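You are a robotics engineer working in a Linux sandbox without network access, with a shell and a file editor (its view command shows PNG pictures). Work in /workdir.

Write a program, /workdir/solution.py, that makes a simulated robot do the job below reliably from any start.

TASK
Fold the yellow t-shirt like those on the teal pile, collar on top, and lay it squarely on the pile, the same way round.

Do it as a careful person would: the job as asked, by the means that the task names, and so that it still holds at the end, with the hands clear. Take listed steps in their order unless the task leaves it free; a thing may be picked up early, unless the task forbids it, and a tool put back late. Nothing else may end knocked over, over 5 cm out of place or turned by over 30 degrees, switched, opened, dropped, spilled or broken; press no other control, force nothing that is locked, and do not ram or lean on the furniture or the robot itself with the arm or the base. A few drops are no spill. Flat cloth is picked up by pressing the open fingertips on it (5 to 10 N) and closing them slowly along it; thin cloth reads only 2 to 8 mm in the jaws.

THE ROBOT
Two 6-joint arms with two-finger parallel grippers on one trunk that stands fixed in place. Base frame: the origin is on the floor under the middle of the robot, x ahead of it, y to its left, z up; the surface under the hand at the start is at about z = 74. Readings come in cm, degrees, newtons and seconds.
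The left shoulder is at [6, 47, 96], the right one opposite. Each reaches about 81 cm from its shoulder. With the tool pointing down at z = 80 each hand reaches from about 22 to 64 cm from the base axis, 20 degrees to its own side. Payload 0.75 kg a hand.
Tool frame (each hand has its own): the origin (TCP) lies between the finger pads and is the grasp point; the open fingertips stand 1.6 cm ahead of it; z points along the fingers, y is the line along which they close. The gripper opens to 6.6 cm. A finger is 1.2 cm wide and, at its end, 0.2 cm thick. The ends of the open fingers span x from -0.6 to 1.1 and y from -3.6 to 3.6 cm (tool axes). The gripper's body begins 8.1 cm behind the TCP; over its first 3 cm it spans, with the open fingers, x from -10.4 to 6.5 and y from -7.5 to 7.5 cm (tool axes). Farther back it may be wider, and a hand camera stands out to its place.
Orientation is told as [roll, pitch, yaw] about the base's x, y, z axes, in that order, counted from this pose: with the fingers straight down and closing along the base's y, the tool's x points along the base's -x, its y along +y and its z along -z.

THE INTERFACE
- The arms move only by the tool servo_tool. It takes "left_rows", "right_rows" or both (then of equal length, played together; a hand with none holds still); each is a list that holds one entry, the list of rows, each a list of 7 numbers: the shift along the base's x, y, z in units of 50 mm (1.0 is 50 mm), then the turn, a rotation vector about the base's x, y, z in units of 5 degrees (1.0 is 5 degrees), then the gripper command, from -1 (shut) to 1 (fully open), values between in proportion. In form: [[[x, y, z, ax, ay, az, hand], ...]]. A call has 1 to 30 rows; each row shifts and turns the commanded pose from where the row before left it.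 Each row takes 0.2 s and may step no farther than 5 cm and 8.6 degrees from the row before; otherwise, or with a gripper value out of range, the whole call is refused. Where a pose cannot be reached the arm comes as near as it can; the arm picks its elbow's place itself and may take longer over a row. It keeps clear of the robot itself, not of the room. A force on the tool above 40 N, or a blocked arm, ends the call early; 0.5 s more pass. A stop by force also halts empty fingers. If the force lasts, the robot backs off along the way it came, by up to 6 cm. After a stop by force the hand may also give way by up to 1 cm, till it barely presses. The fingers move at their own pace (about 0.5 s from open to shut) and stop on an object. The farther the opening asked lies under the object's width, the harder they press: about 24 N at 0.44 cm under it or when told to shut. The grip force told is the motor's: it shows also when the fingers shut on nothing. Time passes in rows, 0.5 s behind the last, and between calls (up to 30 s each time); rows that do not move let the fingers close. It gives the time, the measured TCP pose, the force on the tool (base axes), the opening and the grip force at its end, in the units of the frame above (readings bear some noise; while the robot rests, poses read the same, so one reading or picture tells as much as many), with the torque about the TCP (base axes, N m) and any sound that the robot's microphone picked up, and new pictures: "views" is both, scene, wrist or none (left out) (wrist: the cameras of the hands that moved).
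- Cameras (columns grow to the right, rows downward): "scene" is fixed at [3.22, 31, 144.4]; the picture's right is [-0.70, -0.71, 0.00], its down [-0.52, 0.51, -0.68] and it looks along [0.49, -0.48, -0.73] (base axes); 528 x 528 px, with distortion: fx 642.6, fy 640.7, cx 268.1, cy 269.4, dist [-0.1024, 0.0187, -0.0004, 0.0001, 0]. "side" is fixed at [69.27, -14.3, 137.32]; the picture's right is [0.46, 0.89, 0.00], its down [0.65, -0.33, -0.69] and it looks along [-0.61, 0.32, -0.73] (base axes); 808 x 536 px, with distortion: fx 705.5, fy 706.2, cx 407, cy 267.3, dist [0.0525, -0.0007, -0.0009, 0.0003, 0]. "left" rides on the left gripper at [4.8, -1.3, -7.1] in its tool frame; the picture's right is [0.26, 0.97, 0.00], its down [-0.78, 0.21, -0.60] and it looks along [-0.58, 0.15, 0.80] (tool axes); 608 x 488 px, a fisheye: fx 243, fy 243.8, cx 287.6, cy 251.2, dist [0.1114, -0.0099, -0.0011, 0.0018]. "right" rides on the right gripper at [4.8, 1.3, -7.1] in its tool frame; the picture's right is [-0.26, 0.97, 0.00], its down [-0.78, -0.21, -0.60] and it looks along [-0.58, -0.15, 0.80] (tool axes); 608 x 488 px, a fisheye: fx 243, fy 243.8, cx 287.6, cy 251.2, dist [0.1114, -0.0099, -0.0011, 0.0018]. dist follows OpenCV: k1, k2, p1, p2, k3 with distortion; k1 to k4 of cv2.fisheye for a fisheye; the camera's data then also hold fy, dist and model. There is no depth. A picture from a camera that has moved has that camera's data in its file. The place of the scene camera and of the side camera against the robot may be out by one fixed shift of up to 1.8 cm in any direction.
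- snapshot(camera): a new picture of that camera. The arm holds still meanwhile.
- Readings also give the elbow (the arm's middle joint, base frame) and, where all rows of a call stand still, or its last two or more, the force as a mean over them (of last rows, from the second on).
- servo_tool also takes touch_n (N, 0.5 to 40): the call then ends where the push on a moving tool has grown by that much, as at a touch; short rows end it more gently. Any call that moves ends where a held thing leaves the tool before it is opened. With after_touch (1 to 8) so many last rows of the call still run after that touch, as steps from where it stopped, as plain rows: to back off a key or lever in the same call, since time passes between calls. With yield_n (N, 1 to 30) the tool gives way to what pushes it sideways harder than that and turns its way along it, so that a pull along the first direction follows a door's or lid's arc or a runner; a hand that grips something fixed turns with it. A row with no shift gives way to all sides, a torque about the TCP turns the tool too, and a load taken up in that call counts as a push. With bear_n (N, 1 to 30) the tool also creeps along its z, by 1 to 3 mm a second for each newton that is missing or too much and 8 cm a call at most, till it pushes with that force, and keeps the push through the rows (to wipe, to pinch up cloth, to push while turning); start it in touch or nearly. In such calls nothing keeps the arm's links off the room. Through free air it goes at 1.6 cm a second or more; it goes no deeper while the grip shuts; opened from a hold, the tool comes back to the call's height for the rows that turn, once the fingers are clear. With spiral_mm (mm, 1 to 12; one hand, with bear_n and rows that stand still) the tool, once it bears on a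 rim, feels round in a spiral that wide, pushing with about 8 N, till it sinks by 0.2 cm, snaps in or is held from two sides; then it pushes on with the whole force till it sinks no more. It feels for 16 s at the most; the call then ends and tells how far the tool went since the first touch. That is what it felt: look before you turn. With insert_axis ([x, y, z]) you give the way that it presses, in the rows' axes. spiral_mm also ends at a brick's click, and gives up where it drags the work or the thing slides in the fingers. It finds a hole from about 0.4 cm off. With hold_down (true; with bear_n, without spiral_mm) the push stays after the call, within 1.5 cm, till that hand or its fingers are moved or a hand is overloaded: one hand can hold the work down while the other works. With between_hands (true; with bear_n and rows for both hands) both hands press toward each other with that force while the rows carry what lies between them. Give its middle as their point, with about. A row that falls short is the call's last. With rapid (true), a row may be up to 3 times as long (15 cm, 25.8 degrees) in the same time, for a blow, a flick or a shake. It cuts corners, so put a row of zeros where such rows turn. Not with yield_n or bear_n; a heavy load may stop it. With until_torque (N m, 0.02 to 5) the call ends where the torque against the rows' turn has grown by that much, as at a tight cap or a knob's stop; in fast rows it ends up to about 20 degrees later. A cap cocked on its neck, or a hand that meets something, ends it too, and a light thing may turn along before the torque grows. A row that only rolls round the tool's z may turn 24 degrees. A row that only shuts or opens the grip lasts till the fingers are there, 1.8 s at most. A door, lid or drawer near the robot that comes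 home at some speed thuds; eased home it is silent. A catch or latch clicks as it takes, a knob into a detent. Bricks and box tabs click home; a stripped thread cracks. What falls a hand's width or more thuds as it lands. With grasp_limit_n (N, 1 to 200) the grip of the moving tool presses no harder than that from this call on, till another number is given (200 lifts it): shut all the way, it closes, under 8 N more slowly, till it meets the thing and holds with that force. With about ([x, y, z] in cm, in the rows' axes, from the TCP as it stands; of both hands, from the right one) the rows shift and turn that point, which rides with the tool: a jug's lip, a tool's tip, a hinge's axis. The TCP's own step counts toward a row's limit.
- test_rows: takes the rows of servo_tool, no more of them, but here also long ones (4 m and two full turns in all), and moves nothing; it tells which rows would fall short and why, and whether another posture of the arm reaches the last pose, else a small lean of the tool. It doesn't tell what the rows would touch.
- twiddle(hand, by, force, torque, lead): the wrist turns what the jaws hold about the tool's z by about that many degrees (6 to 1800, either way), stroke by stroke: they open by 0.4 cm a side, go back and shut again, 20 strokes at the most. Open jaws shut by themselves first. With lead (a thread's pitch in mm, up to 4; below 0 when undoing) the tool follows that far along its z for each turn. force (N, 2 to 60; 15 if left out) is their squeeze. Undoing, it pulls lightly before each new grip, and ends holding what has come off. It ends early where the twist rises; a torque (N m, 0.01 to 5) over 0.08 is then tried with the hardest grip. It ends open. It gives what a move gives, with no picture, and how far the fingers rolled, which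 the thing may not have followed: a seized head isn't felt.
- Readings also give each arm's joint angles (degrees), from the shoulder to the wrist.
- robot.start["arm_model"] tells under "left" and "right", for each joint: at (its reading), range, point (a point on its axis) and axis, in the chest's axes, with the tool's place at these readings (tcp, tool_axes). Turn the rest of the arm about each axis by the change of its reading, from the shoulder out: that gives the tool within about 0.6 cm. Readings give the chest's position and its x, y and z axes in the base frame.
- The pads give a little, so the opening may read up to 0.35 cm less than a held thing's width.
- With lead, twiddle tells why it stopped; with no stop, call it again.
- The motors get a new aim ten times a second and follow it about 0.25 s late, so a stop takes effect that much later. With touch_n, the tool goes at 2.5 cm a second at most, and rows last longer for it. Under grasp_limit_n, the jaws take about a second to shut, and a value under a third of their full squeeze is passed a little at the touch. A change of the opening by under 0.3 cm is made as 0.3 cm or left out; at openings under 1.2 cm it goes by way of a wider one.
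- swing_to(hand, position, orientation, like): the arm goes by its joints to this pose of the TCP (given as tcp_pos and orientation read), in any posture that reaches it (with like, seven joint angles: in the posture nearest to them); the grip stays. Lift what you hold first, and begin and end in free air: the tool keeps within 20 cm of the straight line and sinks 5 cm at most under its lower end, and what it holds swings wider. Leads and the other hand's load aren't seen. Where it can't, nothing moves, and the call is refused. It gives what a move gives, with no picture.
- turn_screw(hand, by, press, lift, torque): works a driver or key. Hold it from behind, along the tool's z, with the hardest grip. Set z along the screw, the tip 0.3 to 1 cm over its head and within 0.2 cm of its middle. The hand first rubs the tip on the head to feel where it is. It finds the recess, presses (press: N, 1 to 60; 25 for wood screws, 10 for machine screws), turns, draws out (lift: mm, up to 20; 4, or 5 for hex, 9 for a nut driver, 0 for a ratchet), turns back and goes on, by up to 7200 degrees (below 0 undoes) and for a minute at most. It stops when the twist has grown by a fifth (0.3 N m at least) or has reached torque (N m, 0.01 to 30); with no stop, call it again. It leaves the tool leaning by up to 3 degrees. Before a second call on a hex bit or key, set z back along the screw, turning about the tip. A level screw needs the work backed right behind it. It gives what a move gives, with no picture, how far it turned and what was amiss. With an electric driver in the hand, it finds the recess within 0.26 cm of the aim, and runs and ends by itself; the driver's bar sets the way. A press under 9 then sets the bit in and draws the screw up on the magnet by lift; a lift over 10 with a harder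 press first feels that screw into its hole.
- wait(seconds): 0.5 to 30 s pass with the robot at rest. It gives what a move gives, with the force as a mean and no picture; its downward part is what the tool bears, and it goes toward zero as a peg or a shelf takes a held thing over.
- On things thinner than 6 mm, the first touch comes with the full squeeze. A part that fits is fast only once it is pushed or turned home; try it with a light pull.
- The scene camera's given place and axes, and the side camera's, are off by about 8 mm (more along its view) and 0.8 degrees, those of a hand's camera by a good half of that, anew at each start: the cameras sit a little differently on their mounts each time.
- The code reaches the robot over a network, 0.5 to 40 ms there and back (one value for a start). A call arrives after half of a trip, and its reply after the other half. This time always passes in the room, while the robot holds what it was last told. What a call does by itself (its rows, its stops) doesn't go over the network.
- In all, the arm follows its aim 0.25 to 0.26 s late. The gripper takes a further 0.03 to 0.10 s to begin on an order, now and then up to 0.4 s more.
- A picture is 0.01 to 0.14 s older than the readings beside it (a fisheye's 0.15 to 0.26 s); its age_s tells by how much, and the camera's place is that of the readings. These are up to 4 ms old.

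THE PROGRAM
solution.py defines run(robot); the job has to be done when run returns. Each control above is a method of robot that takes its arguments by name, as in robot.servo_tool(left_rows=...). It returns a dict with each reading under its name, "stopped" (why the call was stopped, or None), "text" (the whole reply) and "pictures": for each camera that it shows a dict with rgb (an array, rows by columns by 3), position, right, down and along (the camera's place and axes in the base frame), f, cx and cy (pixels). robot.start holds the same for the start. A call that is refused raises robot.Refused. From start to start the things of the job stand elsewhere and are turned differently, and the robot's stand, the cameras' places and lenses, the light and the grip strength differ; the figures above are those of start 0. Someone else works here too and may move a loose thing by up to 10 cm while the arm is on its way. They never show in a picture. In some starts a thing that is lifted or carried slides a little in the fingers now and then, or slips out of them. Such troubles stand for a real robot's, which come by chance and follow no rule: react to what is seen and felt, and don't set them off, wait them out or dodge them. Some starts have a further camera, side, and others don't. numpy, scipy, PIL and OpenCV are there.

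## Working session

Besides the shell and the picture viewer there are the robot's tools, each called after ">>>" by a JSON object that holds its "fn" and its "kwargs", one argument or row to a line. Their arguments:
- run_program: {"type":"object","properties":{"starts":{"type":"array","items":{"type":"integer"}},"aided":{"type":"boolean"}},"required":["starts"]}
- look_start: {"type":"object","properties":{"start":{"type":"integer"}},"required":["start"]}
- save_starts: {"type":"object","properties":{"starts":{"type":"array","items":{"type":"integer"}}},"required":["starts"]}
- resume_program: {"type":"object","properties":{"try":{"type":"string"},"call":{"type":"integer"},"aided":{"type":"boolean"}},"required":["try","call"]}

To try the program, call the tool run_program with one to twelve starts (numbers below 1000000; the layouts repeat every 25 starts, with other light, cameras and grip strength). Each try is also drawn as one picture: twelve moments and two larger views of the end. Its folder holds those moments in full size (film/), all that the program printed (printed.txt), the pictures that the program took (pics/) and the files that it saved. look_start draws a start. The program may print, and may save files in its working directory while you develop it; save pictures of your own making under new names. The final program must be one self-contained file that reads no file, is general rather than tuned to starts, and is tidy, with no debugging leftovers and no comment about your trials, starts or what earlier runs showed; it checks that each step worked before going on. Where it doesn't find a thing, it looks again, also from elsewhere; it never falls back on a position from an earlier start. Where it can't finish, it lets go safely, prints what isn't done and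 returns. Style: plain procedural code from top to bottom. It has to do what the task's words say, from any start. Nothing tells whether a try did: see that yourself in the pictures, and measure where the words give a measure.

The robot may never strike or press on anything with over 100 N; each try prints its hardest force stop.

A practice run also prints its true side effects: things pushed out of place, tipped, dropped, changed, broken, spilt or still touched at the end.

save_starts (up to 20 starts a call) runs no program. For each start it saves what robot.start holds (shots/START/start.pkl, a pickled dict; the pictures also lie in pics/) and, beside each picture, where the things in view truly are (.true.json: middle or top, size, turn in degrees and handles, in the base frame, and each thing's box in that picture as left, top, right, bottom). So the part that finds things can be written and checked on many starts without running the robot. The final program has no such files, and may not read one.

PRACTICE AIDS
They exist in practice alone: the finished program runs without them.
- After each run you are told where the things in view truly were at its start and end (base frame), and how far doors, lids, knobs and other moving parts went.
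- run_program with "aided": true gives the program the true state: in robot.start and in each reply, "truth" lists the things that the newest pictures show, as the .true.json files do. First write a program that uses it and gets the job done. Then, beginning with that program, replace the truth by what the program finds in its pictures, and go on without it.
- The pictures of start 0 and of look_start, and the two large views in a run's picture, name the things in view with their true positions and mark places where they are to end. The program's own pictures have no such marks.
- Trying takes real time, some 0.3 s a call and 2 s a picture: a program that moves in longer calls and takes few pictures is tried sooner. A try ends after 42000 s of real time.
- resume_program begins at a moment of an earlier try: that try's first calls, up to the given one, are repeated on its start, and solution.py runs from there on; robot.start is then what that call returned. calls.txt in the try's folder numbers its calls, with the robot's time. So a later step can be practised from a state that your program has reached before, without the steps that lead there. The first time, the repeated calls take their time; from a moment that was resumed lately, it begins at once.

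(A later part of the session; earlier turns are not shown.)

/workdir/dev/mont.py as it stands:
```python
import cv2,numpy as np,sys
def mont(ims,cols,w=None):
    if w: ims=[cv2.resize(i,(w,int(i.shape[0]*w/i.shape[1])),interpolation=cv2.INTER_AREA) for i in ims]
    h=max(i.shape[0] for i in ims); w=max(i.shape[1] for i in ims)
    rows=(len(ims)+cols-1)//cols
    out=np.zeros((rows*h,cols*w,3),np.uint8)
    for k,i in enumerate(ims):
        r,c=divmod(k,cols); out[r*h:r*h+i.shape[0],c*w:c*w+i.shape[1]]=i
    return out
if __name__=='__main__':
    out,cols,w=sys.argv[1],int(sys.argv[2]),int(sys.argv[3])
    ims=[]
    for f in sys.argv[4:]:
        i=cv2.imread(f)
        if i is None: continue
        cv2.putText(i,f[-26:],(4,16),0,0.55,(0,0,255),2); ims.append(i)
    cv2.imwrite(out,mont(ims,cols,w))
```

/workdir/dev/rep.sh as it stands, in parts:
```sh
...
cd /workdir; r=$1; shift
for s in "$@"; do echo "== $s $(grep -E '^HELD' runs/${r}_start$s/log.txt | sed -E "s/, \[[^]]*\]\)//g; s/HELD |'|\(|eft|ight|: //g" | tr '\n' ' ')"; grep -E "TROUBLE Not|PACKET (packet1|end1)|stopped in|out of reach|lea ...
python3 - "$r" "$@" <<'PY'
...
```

```bash
cd /workdir && grep -vE "SAVED|truth" runs/036_start135/log.txt | awk '/PACKET packet2/{p=1} p' | sed -E "s/ real=[0-9]+//; s/ +/ /g; s/array|np.float64|'//g" | grep -E "STROKE|TEXT|PILE|teal|PACKET|FOLLOW|#1(59|60|61) " | grep -v "stops so far: 1, the hardest at 40 N$" | cut -c1-190; tail -5 runs/036_start135/log.txt | cut -c1-200; grep "truth end" runs/036_start135/log.txt | tail -1; grep -h FOLLOW runs/036*/log.txt | tr '\n' ' '
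```

```text
PACKET packet2 {frame: ([53.41, 2.78, 49.89]), size: ([20.86, 19.46]), miss: (1.2508739873175934)}
 teal []
PILE {frame: ([ 29.67, -40.23, 3.11]), size: ([21.95, 18.62]), miss: (0.4745445511420195)} true [ 29.7 -39.9 2. ]
 teal [([29.7, -39.9], 2.0), ([30.9, -40.6], 0.0)]
STROKE [ 29.67 -40.23 3.11] [ 33.15 -61.67 15.34] 0.08 [ 28.35 -28.06] -87
LIES teal True 76 [0.7 0.76 0.83]
#159 t=204.6 r [ 28.3 -28.1 80.2 -86.9 20. 0. 6.6] d=[ 0. -0.1 -5.2] F=[1.7, 1.5, 1.8] o=6.59 g=0.0 bear
#159 t=204.6 r [ 28.3 -28.1 75.1 -86.9 20. 0. 6.6] d=[ 0. -0.1 -0.1] F=[1.7, 1.5, 1.8] o=6.59 g=0.0 
 TEXT 160 17 stopped in row 17 (right hand): the force on the tool passed its limit at 40 N (the readings are from after the stop); the commanded pose is now the measured one stops so far: 1
#160 t=208.4 r [ 30.2 -50.4 75.6 -74.7 20. 0. 6.6] d=[0. 0. 0.] F=[-2.0, -0.3, 0.9] o=6.59 g=0.0 
#161 t=209.6 r [ 30.2 -50.4 87. -74.7 20. 0. 6.6] d=[-0.9 -0.1 -0.5] F=[0.5, -0.3, -3.0] o=6.59 g=0.2 
PILE {frame: ([ 32.67, -60.22, 14.05]), size: ([22.89, 18.77]), miss: (0.5027638965290228)} true [ 29.7 -39.9 2. ]
 teal [([33.1, -59.9], 13.0), ([34.4, -58.9], 12.0)]
STROKE [ 32.67 -60.22 14.05] [ 37.12 -38.22 -36.95] 0.31 [ 33.13 -72.7 ] 104
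PILE {frame: ([ 37.91, -38.58, -36.61]), size: ([22.66, 18.67]), miss: (0.4663282962850966)} true [ 29.7 -39.9 2. ]
 teal [([38.2, -38.4], -38.0), ([38.8, -39.2], -38.0)]
STROKE [ 37.91 -38.58 -36.61] [ 39.1 -22.96 27.9 ] 0.54 [ 34.29 -51.12] 53
PILE {frame: ([ 40.11, -22.31, 30.26]), size: ([23.07, 18.69]), miss: (0.5159583024727212)} true [ 29.7 -39.9 2. ]
 teal [([40.1, -22.0], 29.0), ([41.3, -22.0], 29.0)]
FOLLOW [-1.17 -0.02]
 teal [([39.8, -22.2], 30.0), ([41.3, -22.0], 29.0)]
 teal [([39.7, -22.2], 30.0), ([41.3, -22.0], 29.0)]
PACKET end1 {frame: ([ 38.59, -22.64, 34.78]), size: ([21.8 , 19.43]), miss: (0.7860819014147427)} rel [-0.3 0.5] 4.5
 teal [([39.7, -22.2], 30.0), ([41.3, -22.0], 29.0)]
STROKE [ 39.1 -22.92 30.26] [ 44.36 -39.81 4.31] 0.2 [ 34.42 -11.5 ] -60
PACKET end2 {frame: ([ 43.86, -39.5 , 6.58]), size: ([21.71, 19.16]), miss: (0.6200251188818099)}
 teal [([45.0, -39.4], 2.0), ([47.1, -39.2], 1.0)]
STROKE [ 44.18 -40. 2.07] [ 31.17 -40.38 1.27] 0.01 [ 59.53 -39.52] 182
PACKET end3 {frame: ([ 28.7 , -39.78, 5.86]), size: ([21.93, 19.06]), miss: (0.7681458669700715)}
 teal [([30.1, -39.8], 1.0), ([32.1, -39.6], 1.0)]
  truth end3 241 {'centre': [27.9, -39.5, 79.3], 'top_z': 81.6, 'own_corners': [[39.2, -35.4, 79.8], [38.8, -42.4, 78.9], [29.0, -33.8, 79.6], [27.9, -41.4, 78.6]], 'lies_open': 0.28, 'neck': [37.3, -
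  teal [([30.1, -39.8], 1.0), ([32.1, -39.6], 1.0)]
   TEXT 242 18 None stops so far: 1, the hardest at 40 N
#242 t=363.6 real=2459 l [36.  23.  95.   0.   0.   0.   6.6] d=[-0.2  0.1 -0.1] F=[0.9, -0.7, -0.6] o=6.36 g=0.0 
#242 t=363.6 real=2459 r [ 36.  -23.   95.    0.    0.    0.    6.6] d=[-0.  -0.1 -0.1] F=[-3.7, -3.2, -0.9] o=6.59 g=0.1 
  truth end3 241 {'centre': [27.9, -39.5, 79.3], 'top_z': 81.6, 'own_corners': [[39.2, -35.4, 79.8], [38.8, -42.4, 78.9], [29.0, -33.8, 79.6], [27.9, -41.4, 78.6]], 'lies_open': 0.28, 'neck': [37.3, -38.1, 79.4]}
FOLLOW [-0.47  0.31] FOLLOW [0.11 0.11] FOLLOW [0.67 0.3 ] FOLLOW [-0.29  0.23] FOLLOW [-0.37 -0.04] FOLLOW [-0.73  0.22] FOLLOW [-0.2  -0.14] FOLLOW [-1.17 -0.02] FOLLOW [-0.37  0.04] FOLLOW [-0.1  -0.01] FOLLOW [-0.12  0.1 ] 
```

```bash
cd /workdir && grep -A3 "'right': (0.0" runs/036_start112/log.txt | cut -c1-120; ls runs/036_start115/pics | sed -n '1,400p' | grep -E "^0(8|9)[0-9]_right.png"; grep -n "" runs/036_start115/calls.txt | sed -n '60,100p' | tr '\n' ' '; ls runs/036_start112/pics | grep -E "right.png" | tr '\n' ' '
```

```text
HELD {'left': (0.42, [54.6, 17.6]), 'right': (0.0, [25.6, 10.0])}
#104 t=124.9 real=851 r [ 25.7  11.4  89.  -45.  -28.    0.    6.6] d=[0.5 0.5 0.5] F=[-0.6, -0.1, -2.9] o=6.58 g=0.1 
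  edge r 91 0.3
#106 t=126.5 real=882 r [ 25.7  11.1  76.2 -45.  -29.    0.    4.6] d=[-0.3 -0.4  0.1] F=[1.9, 1.2, 2.4] o=4.58 g=0.2 
085_right.png
60:60 66.3 s snapshot 61:61 66.4 s snapshot 62:62 68.4 s servo_tool 63:63 71.1 s servo_tool 64:64 71.1 s snapshot 65:65 71.2 s snapshot 66:66 72.6 s servo_tool 67:67 73.5 s servo_tool 68:68 75.1 s servo_tool 69:69 77.0 s servo_tool 70:70 77.9 s servo_tool 71:71 79.4 s servo_tool 72:72 79.4 s snapshot 73:73 81.3 s servo_tool 74:74 82.3 s servo_tool 75:75 83.8 s servo_tool 76:76 85.7 s servo_tool 77:77 86.6 s servo_tool 78:78 89.8 s servo_tool 79:79 91.1 s servo_tool 80:80 93.5 s servo_tool 81:81 96.8 s servo_tool 82:82 98.1 s servo_tool 83:83 98.1 s snapshot 84:84 98.2 s snapshot 85:85 100.1 s servo_tool 86:86 100.1 s snapshot 87:87 100.2 s snapshot 88:88 102.3 s servo_tool 89:89 105.2 s servo_tool 90:90 106.3 s servo_tool 91:91 107.2 s servo_tool 92:92 108.8 s servo_tool 93:93 110.9 s servo_tool 94:94 112.4 s servo_tool 95:95 115.5 s servo_tool 96:96 116.8 s servo_tool 97:97 116.8 s snapshot 98:98 116.9 s snapshot 99:99 118.8 s servo_tool 100:100 118.8 s snapshot 000_right.png 003_right.png 006_right.png 010_right.png 013_right.png 017_right.png 020_right.png 024_right.png 026_right.png 029_right.png 035_right.png 038_right.png 052_right.png 055_right.png 068_right.png 072_right.png 075_right.png 091_right.png 095_right.png 109_right.png 112_right.png 117_right.png 125_right.png 139_right.png 142_right.png 146_right.png 160_right.png 163_right.png 176_right.png 180_right.png 184_right.png 186_right.png 188_right.png 191_right.png 198_right.png 200_right.png 202_right.png 211_right.png 214_right.png 216_right.png 221_right.png 231_right.png 238_right.png 240_right.png 242_right.png 250_right.png 252_right.png 254_right.png 261_right.png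 264_right.png 266_right.png 
```

```bash
cd /workdir; ls runs/036_start115/pics | grep -E "right.png" | tr '\n' ' '; python3 dev/mont.py /tmp/m.png 2 608 runs/036_start115/pics/07[0-9]_right.png runs/036_start115/pics/085_right.png runs/036_start112/pics/117_right.png runs/036_start112/pics/125_right.png
```

```text
000_right.png 003_right.png 006_right.png 010_right.png 013_right.png 017_right.png 020_right.png 024_right.png 027_right.png 029_right.png 035_right.png 038_right.png 052_right.png 055_right.png 068_right.png 072_right.png 077_right.png 085_right.png 100_right.png 103_right.png 117_right.png 120_right.png 124_right.png 139_right.png 142_right.png 145_right.png 160_right.png 163_right.png 175_right.png 179_right.png 183_right.png 185_right.png 188_right.png 191_right.png 198_right.png 200_right.png 203_right.png 212_right.png 215_right.png 217_right.png 222_right.png 232_right.png 239_right.png 241_right.png 243_right.png 251_right.png 253_right.png 255_right.png 262_right.png 265_right.png 267_right.png 
```

View /tmp/m.png

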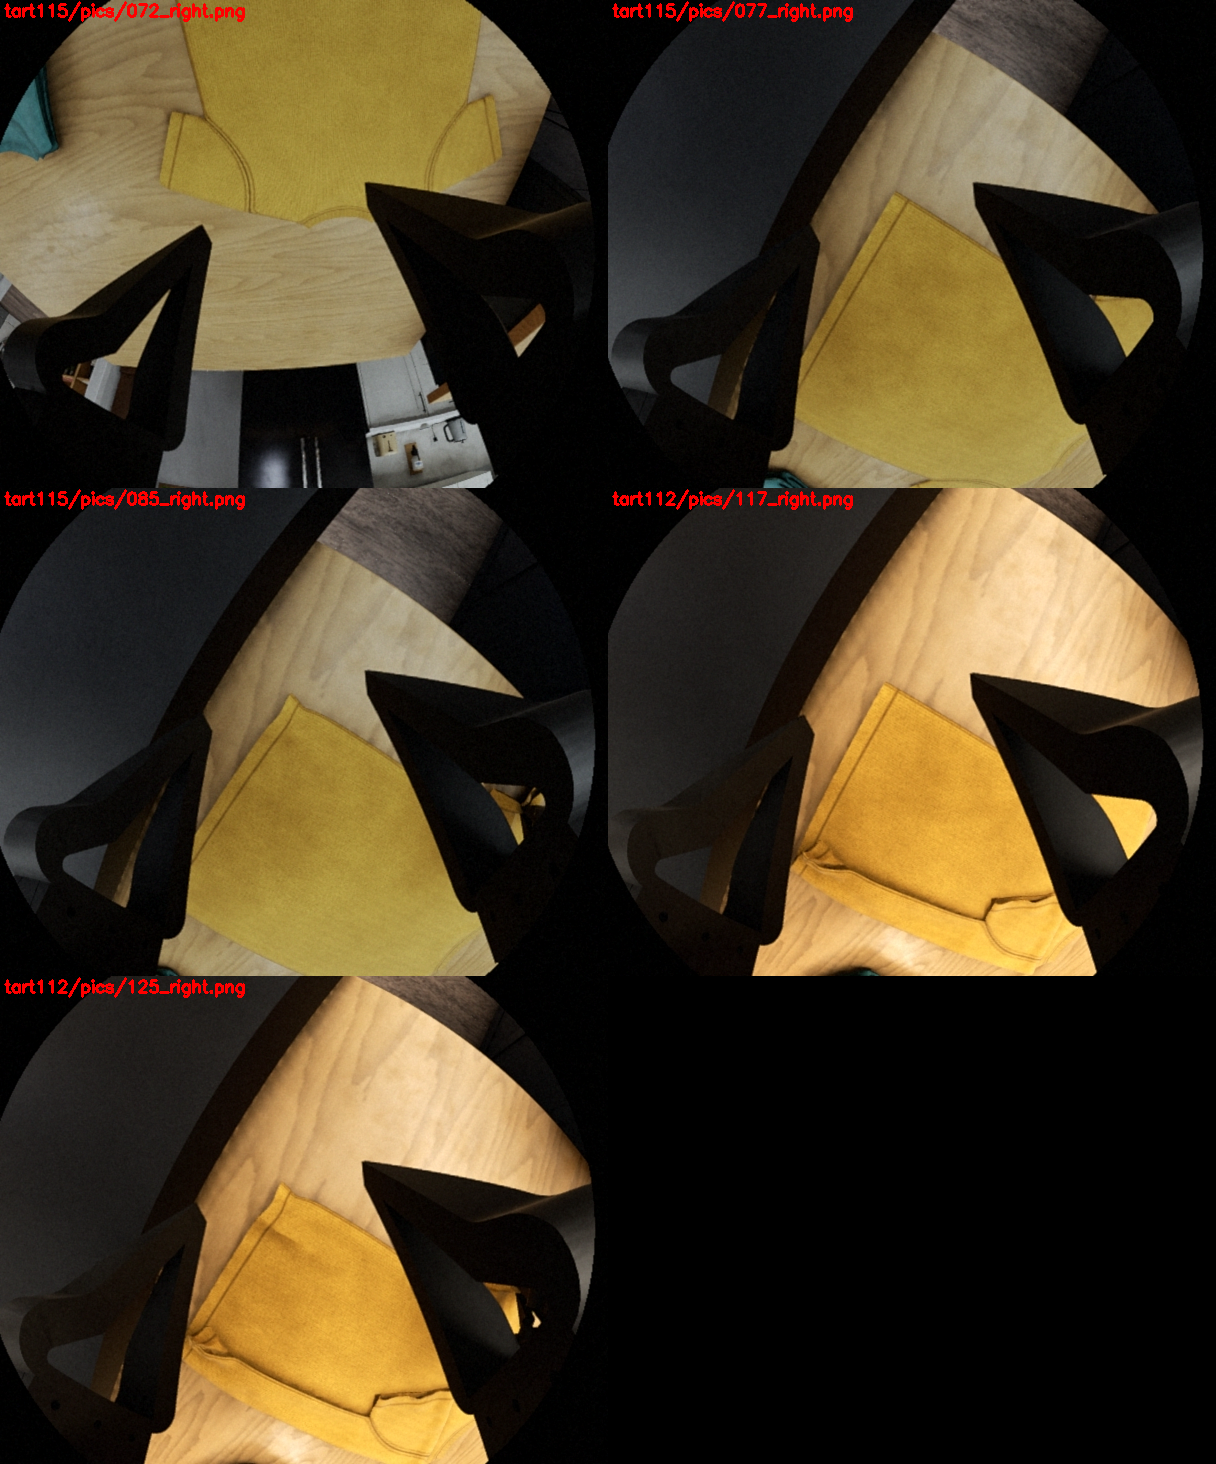

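```bash
cd /workdir && ls runs/036_start135/pics/*.png | sed 's/.*\///' | tr '\n' ' ' | cut -c600-; grep -h -B3 "force on the tool passed" runs/028*/log.txt | cut -c1-170
```

```text
_left.png 131_right.png 133_left.png 134_right.png 137_left.png 138_right.png 151_left.png 152_right.png 154_left.png 155_right.png 156_scene.png 167_left.png 168_right.png 171_left.png 172_right.png 173_scene.png 176_right.png 178_right.png 181_right.png 182_scene.png 184_right.png 192_right.png 194_right.png 196_right.png 197_scene.png 206_right.png 209_right.png 211_right.png 212_scene.png 220_right.png 222_right.png 224_right.png 225_scene.png 228_left.png 229_right.png 238_left.png 239_right.png 240_scene.png 242_scene.png 246_right.png 248_right.png 250_right.png 251_scene.png 258_right.png 260_right.png 262_right.png 263_scene.png 269_right.png 272_right.png 274_right.png 275_scene.png 
   TEXT 182 1 None right hand out of reach, approached as far as the arm can: row 1 (row 1: the arm would meet the robot's body; short by 3.9 cm and 2.0 degrees)
   TEXT 183 1 None right hand out of reach, approached as far as the arm can: row 1 (row 1: the arm would meet the robot's body; short by 4.0 cm and 3.0 degrees)
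   TEXT 184 1 None right hand out of reach, approached as far as the arm can: row 1 (row 1: the arm would meet the robot's body; short by 4.4 cm and 4.0 degrees)
   TEXT 185 5 stopped in row 5 (right hand): the force on the tool passed its limit at 46 N (the readings are from after the stop); the commanded pose is now the measured
```

```bash
cd /workdir && python3 dev/mont.py /tmp/m.png 3 520 runs/036_start135/pics/19[246]_right.png runs/036_start135/pics/269_right.png runs/036_start135/pics/27[24]_right.png
```

```text
(no output)
```

View /tmp/m.png

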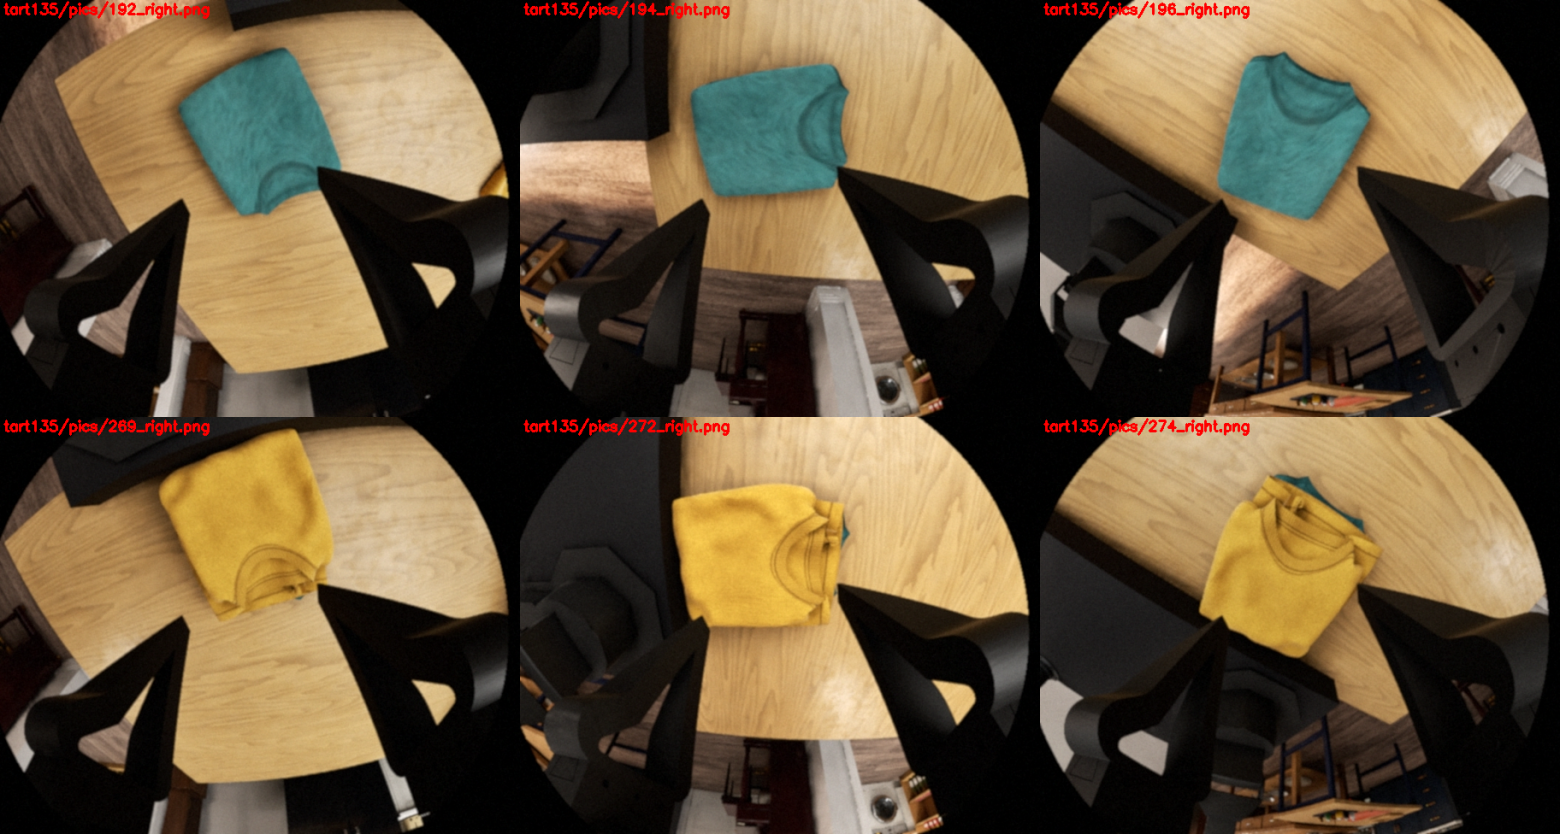

